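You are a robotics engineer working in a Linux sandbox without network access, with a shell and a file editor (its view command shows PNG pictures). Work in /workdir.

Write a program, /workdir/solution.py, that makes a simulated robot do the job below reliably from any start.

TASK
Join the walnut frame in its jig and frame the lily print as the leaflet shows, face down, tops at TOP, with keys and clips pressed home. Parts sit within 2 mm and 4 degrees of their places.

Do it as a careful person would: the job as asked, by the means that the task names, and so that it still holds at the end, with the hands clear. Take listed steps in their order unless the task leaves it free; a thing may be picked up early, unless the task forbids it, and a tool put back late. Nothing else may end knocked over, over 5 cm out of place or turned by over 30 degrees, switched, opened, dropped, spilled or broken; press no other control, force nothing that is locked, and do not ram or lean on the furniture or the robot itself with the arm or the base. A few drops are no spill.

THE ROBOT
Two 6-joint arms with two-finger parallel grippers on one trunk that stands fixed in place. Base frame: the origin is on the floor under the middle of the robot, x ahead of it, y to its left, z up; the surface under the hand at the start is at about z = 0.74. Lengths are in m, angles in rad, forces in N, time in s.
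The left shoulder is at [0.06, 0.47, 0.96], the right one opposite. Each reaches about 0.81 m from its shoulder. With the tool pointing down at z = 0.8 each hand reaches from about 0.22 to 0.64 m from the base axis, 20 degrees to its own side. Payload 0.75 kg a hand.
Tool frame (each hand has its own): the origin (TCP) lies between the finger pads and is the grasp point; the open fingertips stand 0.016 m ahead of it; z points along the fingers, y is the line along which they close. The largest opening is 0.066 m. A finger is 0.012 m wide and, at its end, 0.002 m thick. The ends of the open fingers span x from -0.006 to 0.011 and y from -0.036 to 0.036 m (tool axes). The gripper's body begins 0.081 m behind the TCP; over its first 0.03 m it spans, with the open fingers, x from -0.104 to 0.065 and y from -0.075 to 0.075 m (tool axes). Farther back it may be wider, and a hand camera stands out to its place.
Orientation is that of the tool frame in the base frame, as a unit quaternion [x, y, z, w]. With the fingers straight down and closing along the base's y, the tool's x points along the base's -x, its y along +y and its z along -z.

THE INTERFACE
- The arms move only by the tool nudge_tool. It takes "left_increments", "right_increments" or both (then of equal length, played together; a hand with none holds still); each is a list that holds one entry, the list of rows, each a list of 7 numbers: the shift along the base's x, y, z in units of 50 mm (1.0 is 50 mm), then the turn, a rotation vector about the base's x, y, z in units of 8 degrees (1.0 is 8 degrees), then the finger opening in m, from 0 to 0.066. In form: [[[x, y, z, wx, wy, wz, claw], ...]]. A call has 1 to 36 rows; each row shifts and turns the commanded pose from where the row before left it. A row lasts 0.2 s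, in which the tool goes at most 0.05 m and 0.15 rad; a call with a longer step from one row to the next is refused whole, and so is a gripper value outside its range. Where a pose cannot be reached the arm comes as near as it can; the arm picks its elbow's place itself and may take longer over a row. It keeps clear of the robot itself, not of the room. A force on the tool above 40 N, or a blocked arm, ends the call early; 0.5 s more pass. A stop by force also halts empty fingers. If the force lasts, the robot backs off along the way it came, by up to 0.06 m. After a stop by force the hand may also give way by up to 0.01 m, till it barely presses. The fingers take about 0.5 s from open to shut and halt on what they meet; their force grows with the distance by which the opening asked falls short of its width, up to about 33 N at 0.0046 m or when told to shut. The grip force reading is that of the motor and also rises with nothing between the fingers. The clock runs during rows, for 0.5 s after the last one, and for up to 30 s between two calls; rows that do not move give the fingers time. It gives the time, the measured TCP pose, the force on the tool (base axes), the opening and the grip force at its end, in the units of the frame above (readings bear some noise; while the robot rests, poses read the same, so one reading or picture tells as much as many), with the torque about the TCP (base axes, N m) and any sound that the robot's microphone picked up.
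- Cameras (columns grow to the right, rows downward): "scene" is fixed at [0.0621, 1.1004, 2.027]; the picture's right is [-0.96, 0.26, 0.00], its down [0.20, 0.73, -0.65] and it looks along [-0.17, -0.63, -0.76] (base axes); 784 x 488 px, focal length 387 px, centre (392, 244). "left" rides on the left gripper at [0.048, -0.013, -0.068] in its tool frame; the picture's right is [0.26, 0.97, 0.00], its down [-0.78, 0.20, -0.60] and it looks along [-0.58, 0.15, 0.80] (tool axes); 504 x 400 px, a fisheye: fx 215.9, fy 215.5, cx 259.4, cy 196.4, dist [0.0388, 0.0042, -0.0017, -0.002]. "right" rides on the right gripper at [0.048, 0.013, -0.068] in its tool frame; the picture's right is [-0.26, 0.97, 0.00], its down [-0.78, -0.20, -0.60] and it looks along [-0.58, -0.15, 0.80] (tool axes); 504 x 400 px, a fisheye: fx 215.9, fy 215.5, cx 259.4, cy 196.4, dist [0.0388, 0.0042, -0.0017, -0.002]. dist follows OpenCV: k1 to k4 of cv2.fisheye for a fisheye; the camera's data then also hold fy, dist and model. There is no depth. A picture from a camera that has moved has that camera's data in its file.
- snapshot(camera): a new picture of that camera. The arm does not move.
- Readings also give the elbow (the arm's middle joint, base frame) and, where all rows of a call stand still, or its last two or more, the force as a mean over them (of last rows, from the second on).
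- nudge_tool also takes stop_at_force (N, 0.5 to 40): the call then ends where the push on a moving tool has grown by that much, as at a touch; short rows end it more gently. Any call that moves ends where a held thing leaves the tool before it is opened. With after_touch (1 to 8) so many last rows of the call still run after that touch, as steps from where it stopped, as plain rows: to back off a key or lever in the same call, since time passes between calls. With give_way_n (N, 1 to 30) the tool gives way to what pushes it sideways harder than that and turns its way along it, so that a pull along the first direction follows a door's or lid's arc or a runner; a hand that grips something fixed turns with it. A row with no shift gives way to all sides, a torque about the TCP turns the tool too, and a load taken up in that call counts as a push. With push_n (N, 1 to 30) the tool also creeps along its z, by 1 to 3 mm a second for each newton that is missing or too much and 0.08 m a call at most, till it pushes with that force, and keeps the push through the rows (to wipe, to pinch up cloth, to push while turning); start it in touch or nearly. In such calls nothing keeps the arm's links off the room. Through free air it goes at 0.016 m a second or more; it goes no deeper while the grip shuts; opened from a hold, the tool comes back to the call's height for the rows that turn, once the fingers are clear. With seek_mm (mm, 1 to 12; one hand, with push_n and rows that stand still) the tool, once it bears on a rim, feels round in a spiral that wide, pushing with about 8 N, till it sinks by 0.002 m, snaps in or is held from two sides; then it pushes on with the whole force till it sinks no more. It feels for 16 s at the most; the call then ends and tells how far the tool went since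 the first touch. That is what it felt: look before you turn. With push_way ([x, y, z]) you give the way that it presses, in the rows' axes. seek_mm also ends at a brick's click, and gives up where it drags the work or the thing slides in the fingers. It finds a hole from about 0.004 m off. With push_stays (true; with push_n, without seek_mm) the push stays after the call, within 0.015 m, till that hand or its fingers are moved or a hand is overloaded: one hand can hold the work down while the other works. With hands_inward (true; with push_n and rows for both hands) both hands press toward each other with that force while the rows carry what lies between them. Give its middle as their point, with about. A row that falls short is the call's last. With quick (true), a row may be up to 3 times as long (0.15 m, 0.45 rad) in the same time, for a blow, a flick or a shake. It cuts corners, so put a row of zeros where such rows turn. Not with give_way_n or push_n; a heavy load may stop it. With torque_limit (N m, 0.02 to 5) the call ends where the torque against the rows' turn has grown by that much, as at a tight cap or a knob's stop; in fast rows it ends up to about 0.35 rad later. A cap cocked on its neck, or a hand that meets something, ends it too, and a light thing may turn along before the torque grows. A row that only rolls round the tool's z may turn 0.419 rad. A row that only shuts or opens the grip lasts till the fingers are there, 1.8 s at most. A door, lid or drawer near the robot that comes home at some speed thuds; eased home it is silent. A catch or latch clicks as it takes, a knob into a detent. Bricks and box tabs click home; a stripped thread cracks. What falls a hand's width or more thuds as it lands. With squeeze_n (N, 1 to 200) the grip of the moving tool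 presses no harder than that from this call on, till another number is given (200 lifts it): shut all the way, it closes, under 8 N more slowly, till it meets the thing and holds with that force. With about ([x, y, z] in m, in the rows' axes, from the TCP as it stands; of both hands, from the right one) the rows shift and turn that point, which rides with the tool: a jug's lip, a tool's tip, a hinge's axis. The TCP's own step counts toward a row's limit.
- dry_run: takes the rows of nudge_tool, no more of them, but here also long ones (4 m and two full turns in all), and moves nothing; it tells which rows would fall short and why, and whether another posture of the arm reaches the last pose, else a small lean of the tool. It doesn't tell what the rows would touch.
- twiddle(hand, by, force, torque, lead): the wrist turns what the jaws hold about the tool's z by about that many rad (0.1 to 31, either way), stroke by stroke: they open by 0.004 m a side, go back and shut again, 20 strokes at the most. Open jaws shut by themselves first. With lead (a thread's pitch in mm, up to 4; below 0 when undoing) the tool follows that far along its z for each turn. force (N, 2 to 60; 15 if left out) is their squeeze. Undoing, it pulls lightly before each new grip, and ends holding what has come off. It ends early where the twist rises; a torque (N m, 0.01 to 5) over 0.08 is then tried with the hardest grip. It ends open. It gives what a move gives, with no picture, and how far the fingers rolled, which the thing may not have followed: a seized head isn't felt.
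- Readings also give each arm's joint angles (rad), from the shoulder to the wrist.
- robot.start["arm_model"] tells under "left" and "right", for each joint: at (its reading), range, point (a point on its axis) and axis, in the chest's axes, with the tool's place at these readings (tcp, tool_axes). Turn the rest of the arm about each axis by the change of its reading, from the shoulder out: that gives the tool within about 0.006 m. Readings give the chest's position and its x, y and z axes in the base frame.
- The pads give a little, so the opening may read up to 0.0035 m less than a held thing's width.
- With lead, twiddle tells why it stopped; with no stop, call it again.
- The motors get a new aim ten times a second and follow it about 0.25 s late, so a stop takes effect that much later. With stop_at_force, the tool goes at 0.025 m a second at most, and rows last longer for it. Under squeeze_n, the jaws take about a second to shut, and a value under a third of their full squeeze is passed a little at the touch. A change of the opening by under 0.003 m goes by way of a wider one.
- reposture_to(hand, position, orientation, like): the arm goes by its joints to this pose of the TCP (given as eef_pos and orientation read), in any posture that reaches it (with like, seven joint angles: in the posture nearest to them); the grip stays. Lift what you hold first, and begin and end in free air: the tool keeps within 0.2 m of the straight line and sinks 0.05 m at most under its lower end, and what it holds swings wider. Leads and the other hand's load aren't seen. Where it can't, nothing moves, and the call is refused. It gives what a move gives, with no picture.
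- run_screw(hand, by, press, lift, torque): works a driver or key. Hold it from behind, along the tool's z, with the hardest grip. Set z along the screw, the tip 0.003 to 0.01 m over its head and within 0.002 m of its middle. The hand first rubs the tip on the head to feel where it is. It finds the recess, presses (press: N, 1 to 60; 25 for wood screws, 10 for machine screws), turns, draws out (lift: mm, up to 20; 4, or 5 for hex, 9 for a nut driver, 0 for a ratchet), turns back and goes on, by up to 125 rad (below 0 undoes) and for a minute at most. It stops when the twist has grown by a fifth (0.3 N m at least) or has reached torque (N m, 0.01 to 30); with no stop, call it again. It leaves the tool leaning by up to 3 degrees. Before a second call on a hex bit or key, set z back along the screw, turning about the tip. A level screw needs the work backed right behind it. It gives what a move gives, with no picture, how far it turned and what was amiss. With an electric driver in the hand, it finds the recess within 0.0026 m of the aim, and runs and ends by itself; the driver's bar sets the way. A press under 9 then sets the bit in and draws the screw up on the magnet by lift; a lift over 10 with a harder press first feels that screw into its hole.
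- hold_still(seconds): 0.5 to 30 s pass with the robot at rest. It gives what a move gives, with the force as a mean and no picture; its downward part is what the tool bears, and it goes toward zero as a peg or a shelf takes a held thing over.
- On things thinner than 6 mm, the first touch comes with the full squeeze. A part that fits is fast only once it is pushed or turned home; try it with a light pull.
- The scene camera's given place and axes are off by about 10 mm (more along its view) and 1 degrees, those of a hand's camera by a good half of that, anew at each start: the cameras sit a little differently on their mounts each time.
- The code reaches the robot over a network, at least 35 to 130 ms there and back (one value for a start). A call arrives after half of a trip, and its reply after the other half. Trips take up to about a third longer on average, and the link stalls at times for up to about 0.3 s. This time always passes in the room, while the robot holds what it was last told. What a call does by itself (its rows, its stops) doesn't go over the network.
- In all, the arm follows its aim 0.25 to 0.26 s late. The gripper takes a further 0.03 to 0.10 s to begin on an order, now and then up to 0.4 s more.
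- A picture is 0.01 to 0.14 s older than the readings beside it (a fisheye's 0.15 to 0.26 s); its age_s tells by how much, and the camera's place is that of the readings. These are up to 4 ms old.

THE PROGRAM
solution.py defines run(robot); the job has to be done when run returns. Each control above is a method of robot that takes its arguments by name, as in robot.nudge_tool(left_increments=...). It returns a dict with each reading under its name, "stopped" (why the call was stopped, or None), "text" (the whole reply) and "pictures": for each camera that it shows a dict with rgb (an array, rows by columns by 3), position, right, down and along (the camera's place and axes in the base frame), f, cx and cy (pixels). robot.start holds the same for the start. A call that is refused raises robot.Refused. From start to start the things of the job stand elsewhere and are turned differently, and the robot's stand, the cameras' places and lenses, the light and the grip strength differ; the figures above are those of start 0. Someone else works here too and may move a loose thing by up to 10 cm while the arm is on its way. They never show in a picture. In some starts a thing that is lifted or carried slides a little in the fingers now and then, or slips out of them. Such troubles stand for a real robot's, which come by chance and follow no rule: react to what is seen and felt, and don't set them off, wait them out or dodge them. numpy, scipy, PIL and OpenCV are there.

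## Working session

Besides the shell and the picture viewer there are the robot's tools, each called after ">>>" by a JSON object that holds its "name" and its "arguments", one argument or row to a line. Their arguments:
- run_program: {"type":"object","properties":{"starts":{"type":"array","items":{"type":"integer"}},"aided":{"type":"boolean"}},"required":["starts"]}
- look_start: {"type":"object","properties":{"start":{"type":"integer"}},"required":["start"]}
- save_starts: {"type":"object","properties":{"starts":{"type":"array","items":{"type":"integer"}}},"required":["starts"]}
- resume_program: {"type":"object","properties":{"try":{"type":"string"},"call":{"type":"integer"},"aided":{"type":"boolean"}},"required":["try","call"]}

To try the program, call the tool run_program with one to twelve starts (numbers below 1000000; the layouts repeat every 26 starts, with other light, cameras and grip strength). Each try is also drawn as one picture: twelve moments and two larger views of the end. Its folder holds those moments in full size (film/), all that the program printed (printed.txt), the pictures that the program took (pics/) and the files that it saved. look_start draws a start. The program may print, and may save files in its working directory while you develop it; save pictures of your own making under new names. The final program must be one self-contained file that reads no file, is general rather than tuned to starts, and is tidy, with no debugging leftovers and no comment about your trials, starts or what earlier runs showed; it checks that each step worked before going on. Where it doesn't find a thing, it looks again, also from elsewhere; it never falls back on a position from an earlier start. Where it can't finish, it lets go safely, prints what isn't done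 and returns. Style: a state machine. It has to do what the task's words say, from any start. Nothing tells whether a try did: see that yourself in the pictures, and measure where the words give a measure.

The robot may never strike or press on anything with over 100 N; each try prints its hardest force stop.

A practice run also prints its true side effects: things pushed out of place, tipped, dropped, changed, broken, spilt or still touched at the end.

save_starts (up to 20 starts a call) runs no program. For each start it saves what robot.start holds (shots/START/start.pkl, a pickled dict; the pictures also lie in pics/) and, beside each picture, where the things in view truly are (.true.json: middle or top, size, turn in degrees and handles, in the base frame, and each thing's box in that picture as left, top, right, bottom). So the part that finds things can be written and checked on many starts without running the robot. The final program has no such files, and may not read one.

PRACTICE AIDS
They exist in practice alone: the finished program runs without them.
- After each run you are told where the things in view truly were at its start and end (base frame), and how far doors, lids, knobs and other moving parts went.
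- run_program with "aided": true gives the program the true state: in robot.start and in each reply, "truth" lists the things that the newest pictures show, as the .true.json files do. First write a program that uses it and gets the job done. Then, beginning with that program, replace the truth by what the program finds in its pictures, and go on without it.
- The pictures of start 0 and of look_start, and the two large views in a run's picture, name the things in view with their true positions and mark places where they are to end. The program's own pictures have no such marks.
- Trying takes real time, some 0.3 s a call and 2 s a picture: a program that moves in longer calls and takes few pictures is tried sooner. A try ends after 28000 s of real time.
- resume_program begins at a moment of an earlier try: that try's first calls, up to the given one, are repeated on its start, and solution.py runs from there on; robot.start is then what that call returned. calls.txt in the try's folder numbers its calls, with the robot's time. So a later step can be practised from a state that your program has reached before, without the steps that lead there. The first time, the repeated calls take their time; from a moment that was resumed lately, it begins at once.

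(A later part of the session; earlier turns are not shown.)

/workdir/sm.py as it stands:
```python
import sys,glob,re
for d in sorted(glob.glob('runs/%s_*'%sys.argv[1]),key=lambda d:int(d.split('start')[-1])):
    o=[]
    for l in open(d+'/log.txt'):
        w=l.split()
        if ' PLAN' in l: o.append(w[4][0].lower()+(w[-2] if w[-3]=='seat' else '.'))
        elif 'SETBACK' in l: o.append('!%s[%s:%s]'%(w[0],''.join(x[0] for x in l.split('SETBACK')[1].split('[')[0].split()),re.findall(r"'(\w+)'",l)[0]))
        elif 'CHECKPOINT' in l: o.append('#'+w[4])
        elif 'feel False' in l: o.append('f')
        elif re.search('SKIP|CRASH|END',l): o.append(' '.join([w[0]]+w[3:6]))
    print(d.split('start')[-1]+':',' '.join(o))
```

>>> {"name": "run_program", "arguments": {
  "starts": [78,79,81,83,84,63,65,66,68,72,73,86],
  "aided": true
}}

```text
start 78: the program ran to its end; ended at 1392 s after 746 calls; force stops 0; side effects: none; picture: runs/039_start78/film.png
truly, at the start (base frame, m): mitred rail middle [0.516, -0.542, 0.752], turned -23.0 degrees; mitred rail middle [0.549, -0.291, 0.763], turned -174.0 degrees; mitred rail middle [0.515, -0.412, 0.763], turned -13.0 degrees; mitred rail middle [0.501, -0.471, 0.763], turned -13.0 degrees; acrylic pane middle [0.497, 0.249, 0.831], turned -90.0 degrees; lily pond print middle [0.56, 0.249, 0.831], turned -90.0 degrees; hardboard back middle [0.626, 0.249, 0.831], turned -90.0 degrees; dovetail key middle [0.325, 0.35, 0.748], turned 138.0 degrees; retaining clip middle [0.445, 0.31, 0.761], turned 69.0 degrees; dovetail key middle [0.342, 0.278, 0.759], turned -57.0 degrees; retaining clip middle [0.428, 0.274, 0.761], turned -90.0 degrees; dovetail key middle [0.325, 0.229, 0.748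], turned -126.0 degrees; retaining clip middle [0.428, 0.224, 0.761], turned -90.0 degrees; dovetail key middle [0.406, 0.143, 0.759], turned 131.0 degrees; retaining clip middle [0.465, 0.154, 0.758], turned -23.0 degrees; sheet board middle [0.495, 0.249, 0.756], turned -90.0 degrees
truly, at the end (base frame, m): mitred rail middle [0.406, -0.066, 0.769], turned -92.0 degrees; mitred rail middle [0.587, -0.074, 0.769], turned 88.0 degrees; mitred rail middle [0.493, -0.16, 0.769], turned -2.0 degrees; mitred rail middle [0.5, 0.021, 0.769], turned 178.0 degrees; lily pond print middle [0.496, -0.069, 0.776], turned -92.0 degrees; hardboard back middle [0.496, -0.07, 0.78], turned -92.0 degrees; retaining clip middle [0.5, 0.016, 0.783], turned 178.0 degrees; dovetail key middle [0.409, 0.025, 0.773], turned 178.0 degrees; retaining clip middle [0.411, -0.066, 0.783], turned -92.0 degrees; dovetail key middle [0.591, 0.018, 0.773], turned -93.0 degrees; dovetail key middle [0.401, -0.158, 0.773], turned 88.0 degrees; retaining clip middle [0.582, -0.074, 0.783], turned 88.0 degrees; moulding board middle [0.521, -0.383, 0.745], turned -103.0 degrees; sheet board middle [0.495, 0.249, 0.756], turned -90.0 degrees

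start 79: the program ran to its end; ended at 1541 s after 862 calls; force stops 0; side effects: none; picture: runs/039_start79/film.png
truly, at the start (base frame, m): mitred rail middle [0.456, -0.275, 0.763], turned -171.0 degrees; mitred rail middle [0.54, -0.334, 0.763], turned 10.0 degrees; mitred rail middle [0.481, -0.489, 0.763], turned 104.0 degrees; mitred rail middle [0.632, -0.501, 0.759], turned -11.0 degrees; acrylic pane middle [0.547, 0.249, 0.831], turned -90.0 degrees; lily pond print middle [0.61, 0.249, 0.831], turned -90.0 degrees; hardboard back middle [0.676, 0.249, 0.831], turned -90.0 degrees; dovetail key middle [0.425, 0.369, 0.748], turned 121.0 degrees; dovetail key middle [0.355, 0.304, 0.748], turned -57.0 degrees; retaining clip middle [0.478, 0.274, 0.761], turned -90.0 degrees; dovetail key middle [0.425, 0.256, 0.759], turned -131.0 degrees; retaining clip middle [0.478, 0.224, 0.761], turned -90.0 degrees; dovetail key middle [0.454, 0.126, 0.748], turned -27.0 degrees; retaining clip middle [0.5, 0.114, 0.747], turned -161.0 degrees; squaring jig middle [0.55, -0.066, 0.755], turned -90.0 degrees; sheet board middle [0.545, 0.249, 0.756], turned -90.0 degrees
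truly, at the end (base frame, m): mitred rail middle [0.542, -0.161, 0.769], turned -3.0 degrees; mitred rail middle [0.552, 0.02, 0.769], turned 177.0 degrees; mitred rail middle [0.457, -0.065, 0.769], turned -93.0 degrees; mitred rail middle [0.638, -0.076, 0.769], turned 87.0 degrees; hardboard back middle [0.546, -0.071, 0.78], turned -93.0 degrees; dovetail key middle [0.461, 0.026, 0.773], turned 177.0 degrees; retaining clip middle [0.633, -0.075, 0.783], turned 87.0 degrees; dovetail key middle [0.451, -0.157, 0.773], turned -92.0 degrees; retaining clip middle [0.462, -0.065, 0.783], turned -93.0 degrees; dovetail key middle [0.634, -0.167, 0.773], turned 176.0 degrees; retaining clip middle [0.543, -0.156, 0.783], turned -3.0 degrees; moulding board middle [0.545, -0.363, 0.745], turned -80.0 degrees; sheet board middle [0.507, 0.251, 0.756], turned -89.0 degrees

start 81: the program ran to its end; ended at 1586 s after 866 calls; force stops 0; side effects: none; picture: runs/039_start81/film.png
truly, at the start (base frame, m): mitred rail middle [0.413, -0.275, 0.763], turned -2.0 degrees; mitred rail middle [0.411, -0.334, 0.763], turned -2.0 degrees; mitred rail middle [0.408, -0.394, 0.763], turned -2.0 degrees; mitred rail middle [0.452, -0.484, 0.763], turned 167.0 degrees; acrylic pane middle [0.459, 0.254, 0.831], turned -89.0 degrees; lily pond print middle [0.523, 0.255, 0.831], turned -89.0 degrees; hardboard back middle [0.589, 0.256, 0.831], turned -89.0 degrees; dovetail key middle [0.332, 0.327, 0.759], turned -44.0 degrees; retaining clip middle [0.419, 0.383, 0.745], turned 67.0 degrees; dovetail key middle [0.265, 0.267, 0.748], turned 143.0 degrees; retaining clip middle [0.391, 0.278, 0.761], turned -89.0 degrees; dovetail key middle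 [0.333, 0.227, 0.759], turned -44.0 degrees; retaining clip middle [0.345, 0.19, 0.758], turned 69.0 degrees; dovetail key middle [0.286, 0.108, 0.748], turned -139.0 degrees; retaining clip middle [0.347, 0.11, 0.747], turned -126.0 degrees; squaring jig middle [0.45, -0.066, 0.755], turned -90.0 degrees
truly, at the end (base frame, m): mitred rail middle [0.443, -0.161, 0.769], turned -2.0 degrees; mitred rail middle [0.537, -0.074, 0.769], turned 88.0 degrees; mitred rail middle [0.45, 0.019, 0.769], turned 178.0 degrees; mitred rail middle [0.356, -0.068, 0.769], turned -92.0 degrees; hardboard back middle [0.446, -0.071, 0.78], turned -92.0 degrees; dovetail key middle [0.358, 0.024, 0.773], turned 177.0 degrees; retaining clip middle [0.444, -0.156, 0.783], turned -3.0 degrees; dovetail key middle [0.352, -0.159, 0.773], turned 88.0 degrees; retaining clip middle [0.449, 0.014, 0.783], turned 178.0 degrees; dovetail key middle [0.535, -0.166, 0.773], turned -2.0 degrees; retaining clip middle [0.532, -0.074, 0.783], turned 88.0 degrees; dovetail key middle [0.541, 0.017, 0.773], turned -92.0 degrees; retaining clip middle [0.361, -0.068, 0.783], turned -91.0 degrees; moulding board middle [0.41, -0.364, 0.745], turned -92.0 degrees; sheet board middle [0.458, 0.254, 0.756], turned -89.0 degrees

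start 83: the program ran to its end; ended at 1727 s after 959 calls; force stops 0; side effects: none; picture: runs/039_start83/film.png
truly, at the start (base frame, m): mitred rail middle [0.603, -0.262, 0.763], turned 6.0 degrees; mitred rail middle [0.609, -0.321, 0.763], turned 6.0 degrees; mitred rail middle [0.616, -0.381, 0.763], turned 6.0 degrees; mitred rail middle [0.532, -0.561, 0.752], turned -158.0 degrees; acrylic pane middle [0.547, 0.249, 0.831], turned -90.0 degrees; lily pond print middle [0.61, 0.249, 0.831], turned -90.0 degrees; hardboard back middle [0.676, 0.249, 0.831], turned -90.0 degrees; dovetail key middle [0.427, 0.396, 0.748], turned 18.0 degrees; retaining clip middle [0.518, 0.332, 0.756], turned 2.0 degrees; dovetail key middle [0.346, 0.3, 0.748], turned 134.0 degrees; retaining clip middle [0.479, 0.274, 0.761], turned -90.0 degrees; dovetail key middle [0.344, 0.224, 0.748], turned 169.0 degrees; retaining clip middle [0.479, 0.224, 0.761], turned -90.0 degrees; dovetail key middle [0.366, 0.186, 0.748], turned 111.0 degrees; retaining clip middle [0.509, 0.163, 0.758], turned 179.0 degrees; sheet board middle [0.545, 0.249, 0.756], turned -90.0 degrees
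truly, at the end (base frame, m): mitred rail middle [0.541, -0.16, 0.769], turned -3.0 degrees; mitred rail middle [0.55, 0.021, 0.769], turned 177.0 degrees; mitred rail middle [0.636, -0.074, 0.769], turned 87.0 degrees; mitred rail middle [0.456, -0.065, 0.769], turned -93.0 degrees; lily pond print middle [0.545, -0.069, 0.776], turned -93.0 degrees; hardboard back middle [0.545, -0.07, 0.78], turned -93.0 degrees; dovetail key middle [0.632, -0.165, 0.773], turned 177.0 degrees; retaining clip middle [0.541, -0.155, 0.783], turned -3.0 degrees; dovetail key middle [0.459, 0.027, 0.773], turned -4.0 degrees; retaining clip middle [0.461, -0.065, 0.783], turned -93.0 degrees; retaining clip middle [0.55, 0.016, 0.783], turned 177.0 degrees; dovetail key middle [0.45, -0.156, 0.773], turned 88.0 degrees; retaining clip middle [0.631, -0.074, 0.783], turned 87.0 degrees; sheet board middle [0.507, 0.253, 0.756], turned -89.0 degrees; moulding board middle [0.613, -0.351, 0.745], turned -84.0 degrees

start 84: the program ran to its end; ended at 1758 s after 956 calls; force stops 0; side effects: none; picture: runs/039_start84/film.png
truly, at the start (base frame, m): mitred rail middle [0.624, -0.215, 0.763], turned 2.0 degrees; mitred rail middle [0.626, -0.275, 0.763], turned 2.0 degrees; mitred rail middle [0.628, -0.335, 0.763], turned 2.0 degrees; mitred rail middle [0.555, -0.51, 0.752], turned -16.0 degrees; acrylic pane middle [0.545, 0.299, 0.831], turned -90.0 degrees; lily pond print middle [0.61, 0.299, 0.831], turned -90.0 degrees; hardboard back middle [0.676, 0.299, 0.831], turned -90.0 degrees; dovetail key middle [0.425, 0.421, 0.748], turned -37.0 degrees; retaining clip middle [0.478, 0.374, 0.761], turned -90.0 degrees; dovetail key middle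 [0.42, 0.324, 0.759], turned -45.0 degrees; retaining clip middle [0.514, 0.331, 0.758], turned -111.0 degrees; dovetail key middle [0.446, 0.278, 0.759], turned 134.0 degrees; retaining clip middle [0.512, 0.252, 0.761], turned 100.0 degrees; dovetail key middle [0.366, 0.171, 0.746], turned -151.0 degrees; retaining clip middle [0.473, 0.179, 0.747], turned -60.0 degrees; squaring jig middle [0.55, -0.016, 0.755], turned -90.0 degrees
truly, at the end (base frame, m): mitred rail middle [0.544, -0.136, 0.769], turned -1.0 degrees; mitred rail middle [0.547, 0.045, 0.769], turned 179.0 degrees; mitred rail middle [0.636, -0.047, 0.769], turned 89.0 degrees; mitred rail middle [0.455, -0.044, 0.769], turned -91.0 degrees; hardboard back middle [0.545, -0.046, 0.78], turned -91.0 degrees; dovetail key middle [0.452, -0.136, 0.773], turned -92.0 degrees; retaining clip middle [0.631, -0.047, 0.783], turned 89.0 degrees; dovetail key middle [0.455, 0.047, 0.773], turned -1.0 degrees; retaining clip middle [0.46, -0.044, 0.783], turned -91.0 degrees; dovetail key middle [0.638, 0.044, 0.773], turned -91.0 degrees; retaining clip middle [0.544, -0.131, 0.783], turned -1.0 degrees; sheet board middle [0.505, 0.301, 0.756], turned -89.0 degrees; moulding board middle [0.627, -0.305, 0.745], turned -88.0 degrees

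start 63: the program ran to its end; ended at 1722 s after 977 calls; force stops 0; side effects: none; picture: runs/039_start63/film.png
truly, at the start (base frame, m): mitred rail middle [0.445, -0.277, 0.763], turned 7.0 degrees; mitred rail middle [0.452, -0.337, 0.763], turned 7.0 degrees; mitred rail middle [0.46, -0.396, 0.763], turned 7.0 degrees; mitred rail middle [0.457, -0.555, 0.752], turned -30.0 degrees; acrylic pane middle [0.506, 0.25, 0.831], turned -89.0 degrees; lily pond print middle [0.569, 0.25, 0.831], turned -89.0 degrees; hardboard back middle [0.635, 0.251, 0.831], turned -89.0 degrees; dovetail key middle [0.395, 0.397, 0.748], turned 3.0 degrees; dovetail key middle [0.335, 0.266, 0.748], turned -31.0 degrees; retaining clip middle [0.437, 0.274, 0.761], turned -89.0 degrees; dovetail key middle [0.307, 0.206, 0.748], turned 3.0 degrees; retaining clip middle [0.438, 0.224, 0.761], turned -89.0 degrees; dovetail key middle [0.321, 0.153, 0.749], turned 86.0 degrees; retaining clip middle [0.444, 0.12, 0.745], turned -151.0 degrees; moulding board middle [0.456, -0.367, 0.745], turned -83.0 degrees; squaring jig middle [0.5, -0.066, 0.755], turned -90.0 degrees
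truly, at the end (base frame, m): mitred rail middle [0.489, -0.159, 0.769], turned -3.0 degrees; mitred rail middle [0.584, -0.073, 0.769], turned 87.0 degrees; mitred rail middle [0.498, 0.022, 0.769], turned 177.0 degrees; mitred rail middle [0.403, -0.064, 0.769], turned -93.0 degrees; lily pond print middle [0.493, -0.068, 0.776], turned -93.0 degrees; hardboard back middle [0.493, -0.069, 0.78], turned -93.0 degrees; dovetail key middle [0.398, -0.155, 0.773], turned 88.0 degrees; retaining clip middle [0.498, 0.017, 0.783], turned 177.0 degrees; dovetail key middle [0.407, 0.027, 0.773], turned 177.0 degrees; retaining clip middle [0.408, -0.064, 0.783], turned -93.0 degrees; dovetail key middle [0.59, 0.019, 0.773], turned -93.0 degrees; retaining clip middle [0.579, -0.073, 0.783], turned 87.0 degrees; moulding board middle [0.456, -0.367, 0.745], turned -83.0 degrees; sheet board middle [0.504, 0.25, 0.756], turned -89.0 degrees

start 65: the program ran to its end; ended at 1477 s after 844 calls; force stops 0; side effects: none; picture: runs/039_start65/film.png
truly, at the start (base frame, m): mitred rail middle [0.441, -0.281, 0.763], turned -1.0 degrees; mitred rail middle [0.611, -0.329, 0.763], turned 9.0 degrees; mitred rail middle [0.498, -0.406, 0.763], turned 8.0 degrees; mitred rail middle [0.558, -0.521, 0.76], turned -38.0 degrees; acrylic pane middle [0.503, 0.25, 0.831], turned -87.0 degrees; lily pond print middle [0.566, 0.254, 0.831], turned -87.0 degrees; hardboard back middle [0.633, 0.258, 0.831], turned -87.0 degrees; dovetail key middle [0.344, 0.405, 0.748], turned 50.0 degrees; retaining clip middle [0.411, 0.419, 0.745], turned -145.0 degrees; dovetail key middle [0.375, 0.268, 0.759], turned -42.0 degrees; retaining clip middle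 [0.459, 0.297, 0.761], turned 124.0 degrees; dovetail key middle [0.378, 0.218, 0.759], turned -42.0 degrees; retaining clip middle [0.472, 0.21, 0.756], turned -20.0 degrees; dovetail key middle [0.34, 0.133, 0.748], turned 26.0 degrees; retaining clip middle [0.48, 0.163, 0.758], turned -154.0 degrees; squaring jig middle [0.5, -0.066, 0.755], turned -90.0 degrees
truly, at the end (base frame, m): mitred rail middle [0.49, -0.159, 0.769], turned -3.0 degrees; mitred rail middle [0.586, -0.074, 0.769], turned 87.0 degrees; mitred rail middle [0.405, -0.063, 0.769], turned -93.0 degrees; mitred rail middle [0.501, 0.022, 0.769], turned 177.0 degrees; hardboard back middle [0.495, -0.069, 0.78], turned -93.0 degrees; dovetail key middle [0.399, -0.154, 0.773], turned -93.0 degrees; retaining clip middle [0.581, -0.074, 0.783], turned 87.0 degrees; dovetail key middle [0.409, 0.028, 0.773], turned 177.0 degrees; dovetail key middle [0.581, -0.165, 0.773], turned -4.0 degrees; retaining clip middle [0.49, -0.154, 0.783], turned -3.0 degrees; dovetail key middle [0.592, 0.017, 0.773], turned 86.0 degrees; retaining clip middle [0.41, -0.063, 0.783], turned -93.0 degrees; moulding board middle [0.494, -0.376, 0.745], turned -82.0 degrees; sheet board middle [0.501, 0.25, 0.756], turned -87.0 degrees

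start 66: the program ran to its end; ended at 1633 s after 891 calls; force stops 0; side effects: none; picture: runs/039_start66/film.png
truly, at the start (base frame, m): mitred rail middle [0.521, -0.275, 0.763], turned -7.0 degrees; mitred rail middle [0.514, -0.334, 0.763], turned -7.0 degrees; mitred rail middle [0.506, -0.394, 0.763], turned -7.0 degrees; mitred rail middle [0.566, -0.484, 0.763], turned 9.0 degrees; acrylic pane middle [0.547, 0.249, 0.831], turned -90.0 degrees; lily pond print middle [0.61, 0.249, 0.831], turned -90.0 degrees; hardboard back middle [0.676, 0.249, 0.831], turned -90.0 degrees; dovetail key middle [0.339, 0.325, 0.748], turned -132.0 degrees; retaining clip middle [0.477, 0.361, 0.753], turned -2.0 degrees; dovetail key middle [0.369, 0.287, 0.746], turned 62.0 degrees; retaining clip middle [0.478, 0.274, 0.761], turned -90.0 degrees; dovetail key middle [0.355, 0.207, 0.748], turned -157.0 degrees; retaining clip middle [0.478, 0.224, 0.761], turned -90.0 degrees; dovetail key middle [0.405, 0.096, 0.748], turned -122.0 degrees; retaining clip middle [0.519, 0.16, 0.756], turned -176.0 degrees; squaring jig middle [0.55, -0.066, 0.755], turned -90.0 degrees
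truly, at the end (base frame, m): mitred rail middle [0.542, -0.159, 0.769], turned -3.0 degrees; mitred rail middle [0.637, -0.073, 0.769], turned 87.0 degrees; mitred rail middle [0.551, 0.022, 0.769], turned 177.0 degrees; mitred rail middle [0.456, -0.064, 0.769], turned -93.0 degrees; lily pond print middle [0.546, -0.068, 0.776], turned -93.0 degrees; hardboard back middle [0.546, -0.069, 0.78], turned -93.0 degrees; dovetail key middle [0.46, 0.027, 0.773], turned -3.0 degrees; retaining clip middle [0.461, -0.064, 0.783], turned -92.0 degrees; retaining clip middle [0.548, 0.017, 0.785], turned 161.0 degrees; dovetail key middle [0.643, 0.018, 0.773], turned 87.0 degrees; retaining clip middle [0.632, -0.072, 0.785], turned 83.0 degrees; moulding board middle [0.51, -0.364, 0.745], turned -97.0 degrees; sheet board middle [0.506, 0.249, 0.756], turned -89.0 degrees

start 68: the program ran to its end; ended at 1425 s after 801 calls; force stops 0; side effects: none; picture: runs/039_start68/film.png
truly, at the start (base frame, m): mitred rail middle [0.496, -0.275, 0.763], turned 5.0 degrees; mitred rail middle [0.501, -0.334, 0.763], turned 5.0 degrees; mitred rail middle [0.507, -0.394, 0.763], turned 5.0 degrees; mitred rail middle [0.603, -0.474, 0.763], turned 177.0 degrees; acrylic pane middle [0.547, 0.249, 0.831], turned -90.0 degrees; lily pond print middle [0.61, 0.249, 0.831], turned -90.0 degrees; hardboard back middle [0.676, 0.249, 0.831], turned -90.0 degrees; dovetail key middle [0.381, 0.415, 0.748], turned -72.0 degrees; retaining clip middle [0.44, 0.426, 0.747], turned -18.0 degrees; dovetail key middle [0.368, 0.294, 0.748], turned -28.0 degrees; retaining clip middle [0.478, 0.274, 0.761], turned -90.0 degrees; dovetail key middle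 [0.378, 0.249, 0.748], turned 88.0 degrees; retaining clip middle [0.478, 0.224, 0.761], turned -90.0 degrees; dovetail key middle [0.366, 0.156, 0.748], turned -146.0 degrees; retaining clip middle [0.478, 0.174, 0.761], turned -90.0 degrees; sheet board middle [0.545, 0.249, 0.756], turned -90.0 degrees
truly, at the end (base frame, m): mitred rail middle [0.543, -0.159, 0.769], turned -2.0 degrees; mitred rail middle [0.636, -0.072, 0.769], turned 88.0 degrees; mitred rail middle [0.549, 0.022, 0.769], turned 178.0 degrees; mitred rail middle [0.456, -0.065, 0.769], turned -92.0 degrees; hardboard back middle [0.545, -0.069, 0.78], turned -92.0 degrees; dovetail key middle [0.641, 0.02, 0.773], turned -92.0 degrees; retaining clip middle [0.631, -0.072, 0.783], turned 88.0 degrees; dovetail key middle [0.458, 0.027, 0.773], turned 178.0 degrees; dovetail key middle [0.451, -0.156, 0.773], turned 88.0 degrees; retaining clip middle [0.543, -0.154, 0.783], turned -2.0 degrees; dovetail key middle [0.634, -0.163, 0.773], turned 178.0 degrees; retaining clip middle [0.461, -0.065, 0.783], turned -92.0 degrees; moulding board middle [0.504, -0.364, 0.745], turned -85.0 degrees; sheet board middle [0.506, 0.251, 0.756], turned -89.0 degrees

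start 72: the program ran to its end; ended at 1439 s after 796 calls; force stops 0; side effects: none; picture: runs/039_start72/film.png
truly, at the start (base frame, m): mitred rail middle [0.511, -0.281, 0.763], turned -169.0 degrees; mitred rail middle [0.467, -0.377, 0.763], turned 22.0 degrees; mitred rail middle [0.489, -0.433, 0.763], turned 22.0 degrees; mitred rail middle [0.557, -0.531, 0.758], turned 32.0 degrees; acrylic pane middle [0.447, 0.249, 0.831], turned -90.0 degrees; lily pond print middle [0.51, 0.249, 0.831], turned -90.0 degrees; hardboard back middle [0.576, 0.249, 0.831], turned -90.0 degrees; dovetail key middle [0.338, 0.375, 0.748], turned 4.0 degrees; retaining clip middle [0.4, 0.388, 0.747], turned -180.0 degrees; dovetail key middle [0.275, 0.269, 0.748], turned 97.0 degrees; retaining clip middle [0.418, 0.279, 0.758], turned 160.0 degrees; dovetail key middle [0.307, 0.221, 0.759], turned 156.0 degrees; retaining clip middle [0.378, 0.224, 0.761], turned -90.0 degrees; dovetail key middle [0.265, 0.181, 0.748], turned 129.0 degrees; retaining clip middle [0.401, 0.165, 0.761], turned 78.0 degrees; squaring jig middle [0.45, -0.066, 0.755], turned -90.0 degrees
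truly, at the end (base frame, m): mitred rail middle [0.356, -0.067, 0.769], turned -92.0 degrees; mitred rail middle [0.449, 0.02, 0.769], turned 178.0 degrees; mitred rail middle [0.537, -0.073, 0.769], turned 88.0 degrees; mitred rail middle [0.444, -0.16, 0.769], turned -2.0 degrees; lily pond print middle [0.446, -0.069, 0.776], turned -92.0 degrees; hardboard back middle [0.446, -0.07, 0.78], turned -92.0 degrees; dovetail key middle [0.353, -0.159, 0.773], turned -92.0 degrees; retaining clip middle [0.444, -0.155, 0.783], turned -2.0 degrees; dovetail key middle [0.358, 0.024, 0.773], turned -1.0 degrees; retaining clip middle [0.361, -0.067, 0.783], turned -91.0 degrees; dovetail key middle [0.536, -0.164, 0.773], turned 177.0 degrees; retaining clip middle [0.449, 0.015, 0.783], turned 178.0 degrees; dovetail key middle [0.541, 0.019, 0.773], turned 88.0 degrees; retaining clip middle [0.532, -0.073, 0.783], turned 89.0 degrees; moulding board middle [0.478, -0.405, 0.745], turned -68.0 degrees; sheet board middle [0.445, 0.249, 0.756], turned -90.0 degrees

start 73: the program ran to its end; ended at 1379 s after 776 calls; force stops 0; side effects: none; picture: runs/039_start73/film.png
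truly, at the start (base frame, m): mitred rail middle [0.488, -0.222, 0.763], turned 5.0 degrees; mitred rail middle [0.493, -0.281, 0.763], turned 5.0 degrees; mitred rail middle [0.575, -0.395, 0.763], turned -166.0 degrees; mitred rail middle [0.49, -0.519, 0.752], turned 163.0 degrees; acrylic pane middle [0.497, 0.299, 0.831], turned -90.0 degrees; lily pond print middle [0.56, 0.299, 0.831], turned -90.0 degrees; hardboard back middle [0.626, 0.299, 0.831], turned -90.0 degrees; dovetail key middle [0.381, 0.425, 0.748], turned -91.0 degrees; retaining clip middle [0.433, 0.432, 0.745], turned 112.0 degrees; dovetail key middle [0.301, 0.313, 0.748], turned 178.0 degrees; retaining clip middle [0.428, 0.324, 0.761], turned -90.0 degrees; dovetail key middle [0.37, 0.254, 0.759], turned 152.0 degrees; retaining clip middle [0.428, 0.274, 0.761], turned -90.0 degrees; dovetail key middle [0.311, 0.175, 0.748], turned -132.0 degrees; retaining clip middle [0.456, 0.176, 0.747], turned 53.0 degrees; squaring jig middle [0.5, -0.016, 0.755], turned -90.0 degrees
truly, at the end (base frame, m): mitred rail middle [0.5, -0.133, 0.769], turned 0.0 degrees; mitred rail middle [0.59, -0.042, 0.769], turned 90.0 degrees; mitred rail middle [0.499, 0.049, 0.769], turned -180.0 degrees; mitred rail middle [0.41, -0.042, 0.769], turned -90.0 degrees; hardboard back middle [0.499, -0.043, 0.78], turned -90.0 degrees; retaining clip middle [0.585, -0.042, 0.783], turned 90.0 degrees; dovetail key middle [0.408, 0.049, 0.773], turned -180.0 degrees; retaining clip middle [0.415, -0.042, 0.783], turned -90.0 degrees; dovetail key middle [0.409, -0.134, 0.773], turned 90.0 degrees; retaining clip middle [0.499, 0.044, 0.783], turned 180.0 degrees; dovetail key middle [0.591, 0.05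, 0.773], turned -90.0 degrees; retaining clip middle [0.5, -0.128, 0.783], turned 0.0 degrees; moulding board middle [0.496, -0.311, 0.745], turned -85.0 degrees; sheet board middle [0.495, 0.299, 0.756], turned -90.0 degrees

start 86: the program ran to its end; ended at 1500 s after 821 calls; force stops 0; side effects: none; picture: runs/039_start86/film.png
truly, at the start (base frame, m): mitred rail middle [0.505, -0.294, 0.763], turned 166.0 degrees; mitred rail middle [0.579, -0.363, 0.763], turned -10.0 degrees; mitred rail middle [0.602, -0.438, 0.763], turned -11.0 degrees; mitred rail middle [0.512, -0.534, 0.758], turned -178.0 degrees; acrylic pane middle [0.547, 0.249, 0.831], turned -90.0 degrees; lily pond print middle [0.61, 0.249, 0.831], turned -90.0 degrees; hardboard back middle [0.676, 0.249, 0.831], turned -90.0 degrees; dovetail key middle [0.346, 0.327, 0.748], turned -163.0 degrees; retaining clip middle [0.438, 0.315, 0.758], turned -150.0 degrees; dovetail key middle [0.351, 0.288, 0.748], turned 104.0 degrees; retaining clip middle [0.478, 0.274, 0.761], turned -90.0 degrees; dovetail key middle [0.358, 0.249, 0.748], turned -105.0 degrees; retaining clip middle [0.478, 0.224, 0.761], turned -90.0 degrees; dovetail key middle [0.348, 0.125, 0.748], turned 23.0 degrees; retaining clip middle [0.516, 0.156, 0.758], turned -51.0 degrees; sheet board middle [0.545, 0.249, 0.756], turned -90.0 degrees
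truly, at the end (base frame, m): mitred rail middle [0.539, -0.161, 0.769], turned -4.0 degrees; mitred rail middle [0.635, -0.076, 0.769], turned 86.0 degrees; mitred rail middle [0.455, -0.065, 0.769], turned -94.0 degrees; mitred rail middle [0.55, 0.02, 0.769], turned 177.0 degrees; hardboard back middle [0.544, -0.071, 0.78], turned -94.0 degrees; dovetail key middle [0.459, 0.026, 0.773], turned 177.0 degrees; dovetail key middle [0.448, -0.156, 0.773], turned -93.0 degrees; retaining clip middle [0.63, -0.076, 0.783], turned 87.0 degrees; dovetail key middle [0.63, -0.168, 0.773], turned 177.0 degrees; retaining clip middle [0.46, -0.065, 0.783], turned -93.0 degrees; dovetail key middle [0.642, 0.015, 0.773], turned 86.0 degrees; retaining clip middle [0.54, -0.156, 0.783], turned -4.0 degrees; moulding board middle [0.574, -0.392, 0.745], turned -100.0 degrees; sheet board middle [0.506, 0.251, 0.756], turned -89.0 degrees
```

```bash
cd /workdir && python3 sm.py 039
```

```text
63: #0 r0 #1 r1 #2 r2 #3 r3 #4 k4 #5 k. k. k7 #6 k. k6 #7 k. k. k. k5 f #8 p8 #9 p9 #10 b10 #11 c12 #12 c11 !1299[apinh:secure] c11 !1350[apinh:secure] c11 #13 c. c14 #14 c. c. c13 #15 1722 END 15
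65: #0 r0 #1 r1 #2 r2 #3 r3 #4 k4 #5 k. k7 #6 k. k6 #7 k. k5 #8 p8 #9 p9 #10 b10 #11 c12 #12 c11 #13 c. c. c14 #14 c. c13 #15 1477 END 15
66: #0 r0 #1 r1 #2 r2 #3 r3 !366[trawsoiw:play] !368[aphsootf:check_hold] r3 #4 k4 #5 k. k. !596[aphstfitf:hover] k. k7 #6 k. k6 #7 k. k5 #8 p8 #9 p9 #10 b10 #11 c12 #12 c11 #13 c. c14 #14 c. c13 #15 1632 END 15
68: #0 r0 #1 r1 #2 r2 #3 r3 #4 k4 #5 k. k7 #6 k. k6 #7 k. k5 #8 p8 #9 p9 #10 b10 #11 c12 #12 c11 #13 c. c14 #14 c. c13 #15 1425 END 15
72: #0 r0 #1 r1 #2 r2 #3 r3 #4 k4 #5 k. k7 #6 k. k6 #7 k. k5 #8 p8 #9 p9 #10 b10 #11 c12 #12 c11 !1159[aphstfitf:hover] c14 #13 c11 #14 c. c13 #15 1439 END 15
73: #0 r0 #1 r. r1 r1 #2 r2 #3 r3 #4 k4 #5 k. k7 #6 k. k6 #7 k. k5 #8 p8 #9 p9 #10 b10 #11 c12 #12 c11 #13 c13 #14 c. c14 #15 1379 END 15
78: #0 r0 #1 r1 #2 r2 !264[aphbm:grip] r2 #3 r3 #4 k4 #5 k. k7 #6 k. k6 #7 k. k5 #8 p8 #9 p9 #10 b10 #11 c12 #12 c11 #13 c. c14 #14 c. c13 #15 1392 END 15
79: #0 r0 #1 r. r1 r1 #2 r2 #3 r3 #4 k4 #5 k. k7 #6 k. k6 #7 k. k5 #8 p8 #9 p9 #10 b10 #11 c12 #12 c11 #13 c. c14 !1277[tfdncoapae:close_on] c14 #14 c. c. c13 #15 1541 END 15
81: #0 r0 #1 r1 #2 r2 #3 r3 !309[aphbm:grip] r. !344[tfdncoapae:close_on] !356[apinwiw:study] r3 #4 k4 #5 k. k7 #6 k. k6 #7 k. k5 #8 p8 #9 p9 #10 b10 #11 c. c14 #12 c12 #13 c11 #14 c. c13 #15 1586 END 15
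83: #0 r0 #1 r. r1 r1 #2 r2 #3 r3 #4 k4 #5 k. k7 #6 k. k6 #7 k. k5 #8 p8 #9 p9 #10 b10 #11 c12 #12 c11 #13 c. c. c14 #14 c. c13 f !1531[aphstfitf:hover] c13 !1572[aphstfitf:hover] c13 !1613[aphstfitf:hover] c13 #15 1727 END 15
84: #0 r0 #1 r. r1 r1 #2 r2 #3 r3 #4 k4 #5 k. k7 #6 k. k6 #7 k. k5 #8 p8 #9 p9 #10 b10 #11 c12 #12 #n1 !1174[tinwtthoap:fetch] c11 #13 !1247[apinwiw:study] #n2 !1267[tinwtthoap:fetch] c. c. c. c14 #14 #n3 !1496[tinwtthoap:fetch] #n4 !1509[tinwtthoap:fetch] #n5 !1591[tinwtthoap:fetch] c. c13 #15 1758 END 15
86: #0 r0 #1 r1 #2 r2 #3 r3 #4 k4 #5 k. k. k7 #6 k. k6 #7 k. k5 #8 p8 #9 p9 #10 b10 #11 c12 #12 c11 #13 c. !1234[tfdncoapae:close_on] c. c14 #14 c. c13 #15 1500 END 15
```

```bash
cd /workdir; ls runs | tail -15; wc -l src/*.py; tail -80 runs/039_start66/log.txt
```

```text
038_start80
038_start82
038_start85
039_start63
039_start65
039_start66
039_start68
039_start72
039_start73
039_start78
039_start79
039_start81
039_start83
039_start84
039_start86
   166 src/a_kin.py
   224 src/b_shape.py
   348 src/c_vision.py
   286 src/d_arm.py
   215 src/e_plan.py
   254 src/f_find.py
   385 src/g_bench.py
   480 src/h_job.py
   170 src/i_run.py
  2528 total
1237 c676 v142 PLAN CLIP (430.4 225.7 757.8 y0.6 t0.5) left cost 1.93 w 7/23 lean 12>12 seat 12 0.5s
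1245 c679 v143   f141 <lambda> CLIP 0.46 116 [-0.8 -0.3 -0.2|0.6 -0.1 1.9]
1245 c679 v143   f142 <lambda> CLIP 0.47 116 [-0.9 -0.4 -0.2|0.5 -0.1 2.2]
1250 c682 v143   grip 6.8
1262 c687 v144   f143 track_load CLIP 0.92 0 [0.0 -0.4 0.9|-4.0 0.1 0.0]
1262 c687 v144   f144 fit_on_bench FRAME 0.68 245 [1.9 0.3 -0.0|-0.0 -0.0 -0.1]
1262 c687 v144   f145 track_socket None 0.75 24 [-0.3 -0.4 -0.0|0.0 -0.0 -0.0]
1278 c699 v144 TEXT None heard: snap
1278 c699 v144   feel True 6 [-1.6 0.4 1.4|0.2 0.3 -0.3]
1279 c700 v144 TEXT None heard: pop
1296 c708 v147   f146 fit_on_bench FRAME 0.6 734 [-1.2 -0.1 -0.0|0.0 0.0 0.2]
1296 c708 v147   f147 fit_on_bench FRAME 0.6 731 [-1.1 -0.1 -0.7|0.0 0.0 0.2]
1296 c708 v147   f148 small CLIP 0.52 426 [0.4 7.9 -3.1|1.6 -0.6 -92.0]
1296 c708 v147     (459.4 29.2 778.9 y-92.0 t1.5) 0.63
1298 c709 v147 CHECKPOINT 12 709
1312 c715 v150   f149 small CLIP 0.58 441 [-6.4 -1.4 -1.9|0.0 0.5 1.4]
1312 c715 v150     (429.9 275.1 758.3 y1.4 t0.5) 0.7
1312 c715 v150   f150 track_board BOARD 0.66 946 [0.6 -0.4 0.1|0.1 0.0 0.2]
1312 c715 v150 PLAN CLIP (429.9 275.1 758.3 y1.4 t0.5) left cost 2.75 w 13/29 lean 18>18 seat 11 0.4s
1319 c718 v151   f151 <lambda> CLIP 0.41 91 [-1.0 -0.1 -0.2|0.4 -0.1 2.7]
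1319 c718 v151   f152 <lambda> CLIP 0.43 91 [-1.0 -0.2 -0.2|0.4 -0.1 2.8]
1328 c725 v151   grip 12.9
1335 c729 v152   f153 track_load CLIP 0.78 0 [0.0 0.4 0.1|1.1 -0.0 0.1]
1335 c729 v152   f154 fit_on_bench FRAME 0.47 139 [-1.5 1.8 -0.0|-0.0 -0.0 0.2]
1335 c729 v152   f155 fit_on_bench FRAME 0.59 132 [-0.7 -2.5 6.1|0.0 0.0 0.4]
1335 c729 v152   f156 track_socket None 0.68 24 [-0.5 4.9 -0.0|0.0 -0.0 0.0]
1344 c735 v152   feel True 2 [0.4 -0.5 1.8|0.2 0.1 0.0]
1345 c736 v152 TEXT None heard: snap
1362 c745 v155   f157 fit_on_bench FRAME 0.59 906 [-0.1 0.1 -0.1|0.0 0.0 -1.2]
1362 c745 v155   f158 fit_on_bench FRAME 0.59 906 [-0.1 0.1 -1.4|0.0 0.0 -1.2]
1362 c745 v155   f159 small CLIP 0.63 411 [-7.9 -0.3 -3.6|-2.0 0.3 -1.4]
1362 c745 v155     (360.9 -60.3 778.4 y-1.4 t2.0) 0.73
1365 c746 v155 CHECKPOINT 13 746
1378 c752 v158   f160 small CLIP 0.49 461 [13.0 7.2 -10.4|-100.9 -14.0 13.5]
1378 c752 v158     (447.1 368.6 746.2 y16.9 t101.5) 0.69
1378 c752 v158   f161 track_board BOARD 0.6 659 [1.4 -0.4 0.3|0.1 0.1 0.1]
1378 c752 v158 PLAN CLIP (447.1 368.6 746.2 y16.9 t101.5) left cost 10.36 w 13/19 lean 44>60 seat (424.2 -52.9 787.0 y-121.7 t17.0) 4.0s
1389 c755 v159   f162 <lambda> CLIP 0.62 145 [0.1 -1.6 0.3|-0.0 -0.0 0.1]
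1395 c759 v159   grip 12.9
1406 c763 v160   f163 track_load CLIP 0.84 0 [0.1 0.2 -0.0|-4.5 -7.4 -2.7]
1433 c778 v163   f164 small CLIP 0.63 443 [4.8 6.5 -1.7|11.6 -1.2 -122.0]
1433 c778 v163     (424.3 -54.4 786.2 y-122.0 t9.6) 0.61
1433 c778 v163 PLAN CLIP (424.3 -54.4 786.2 y-122.0 t9.6) right cost 0.35 w 7/23 lean 10>0 seat 14 0.3s
1437 c781 v164   f165 <lambda> CLIP 0.63 151 [0.2 -0.1 0.1|0.1 0.3 -0.7]
1444 c786 v164   grip 6.8
1453 c790 v165   f166 track_load CLIP 0.91 0 [-0.2 0.5 0.3|1.4 -0.0 0.0]
1453 c790 v165   f167 fit_on_bench FRAME 0.65 250 [-1.5 -3.3 0.1|-0.0 0.0 0.0]
1453 c790 v165   f168 track_socket None 0.57 18 [0.4 -0.0 0.0|-0.0 0.0 -0.0]
1460 c795 v165   feel True 3 [0.2 -0.2 2.8|0.1 0.1 0.2]
1461 c796 v165 TEXT None heard: snap
1479 c805 v168   f169 fit_on_bench FRAME 0.7 772 [0.4 0.8 0.0|0.0 -0.0 -0.1]
1479 c805 v168   f170 small CLIP 0.65 433 [0.7 -7.0 -3.0|2.1 1.6 88.5]
1479 c805 v168     (451.7 -157.2 779.2 y88.5 t2.4) 0.62
1480 c806 v168 CHECKPOINT 14 806
1496 c813 v171   f171 small CLIP 0.65 445 [0.9 -8.7 0.4|75.5 73.4 62.2]
1496 c813 v171     (480.4 153.9 755.3 y87.1 t97.9) 0.79
1496 c813 v171   f172 track_board BOARD 0.63 805 [-2.1 -1.5 -0.5|0.2 0.0 0.1]
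1496 c813 v171 PLAN CLIP (480.4 153.9 755.3 y87.1 t97.9) left cost 12.65 w 2/12 lean 20>22 seat (454.7 -20.1 786.0 y-76.7 t100.0) 2.1s
1504 c816 v172   f173 <lambda> CLIP 0.62 142 [-1.8 1.1 -0.0|0.0 0.7 -0.1]
1512 c821 v172   grip 1.4
1521 c825 v173   f174 track_load CLIP 0.81 0 [-0.0 0.1 0.5|2.5 0.6 0.5]
1542 c835 v176   f175 small CLIP 0.69 456 [0.2 8.0 0.3|83.4 -64.8 -56.9]
1542 c835 v176     (454.2 -21.9 786.2 y-77.0 t99.4) 0.68
1542 c835 v176 PLAN CLIP (454.2 -21.9 786.2 y-77.0 t99.4) right cost 8.19 w 13/19 lean 49>50 seat 13 3.7s
1554 c838 v177   f176 <lambda> CLIP 0.73 152 [-0.0 0.2 -0.5|0.2 0.0 0.2]
1561 c843 v177   grip 12.9
1570 c847 v178   f177 track_load CLIP 0.15 0 [0.1 0.0 0.1|3.4 0.1 -0.1]
1570 c847 v178   f178 fit_on_bench FRAME 0.53 206 [0.3 0.7 0.1|0.0 0.0 0.3]
1570 c847 v178   f179 fit_on_bench FRAME 0.58 196 [-6.2 11.6 -2.3|-0.0 0.0 1.2]
1570 c847 v178   f180 track_socket None 0.56 24 [4.4 -4.7 -0.0|0.0 -0.0 -0.0]
1579 c853 v178   feel True 3 [0.5 -0.1 1.9|-0.0 -0.1 0.1]
1581 c855 v178 TEXT None heard: snap
1584 c857 v178 TEXT None heard: pop
1597 c864 v181   f181 fit_on_bench FRAME 0.7 561 [0.8 -2.2 0.0|-0.0 -0.0 -0.3]
1597 c864 v181   f182 small CLIP 0.66 434 [9.2 -1.6 -1.1|-1.4 -0.8 177.3]
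1597 c864 v181     (548.9 -66.5 780.7 y177.3 t1.0) 0.8
1599 c865 v181 CHECKPOINT 15 865
1602 c867 v182   f183 fit_on_bench FRAME 0.66 471 [1.3 0.9 -0.2|-0.0 0.0 -0.1]
1629 c890 v183   f184 fit_on_bench FRAME 0.63 458 [2.0 -2.8 -0.2|-0.0 0.0 -0.7]
1632 c891 v183 END 15
```

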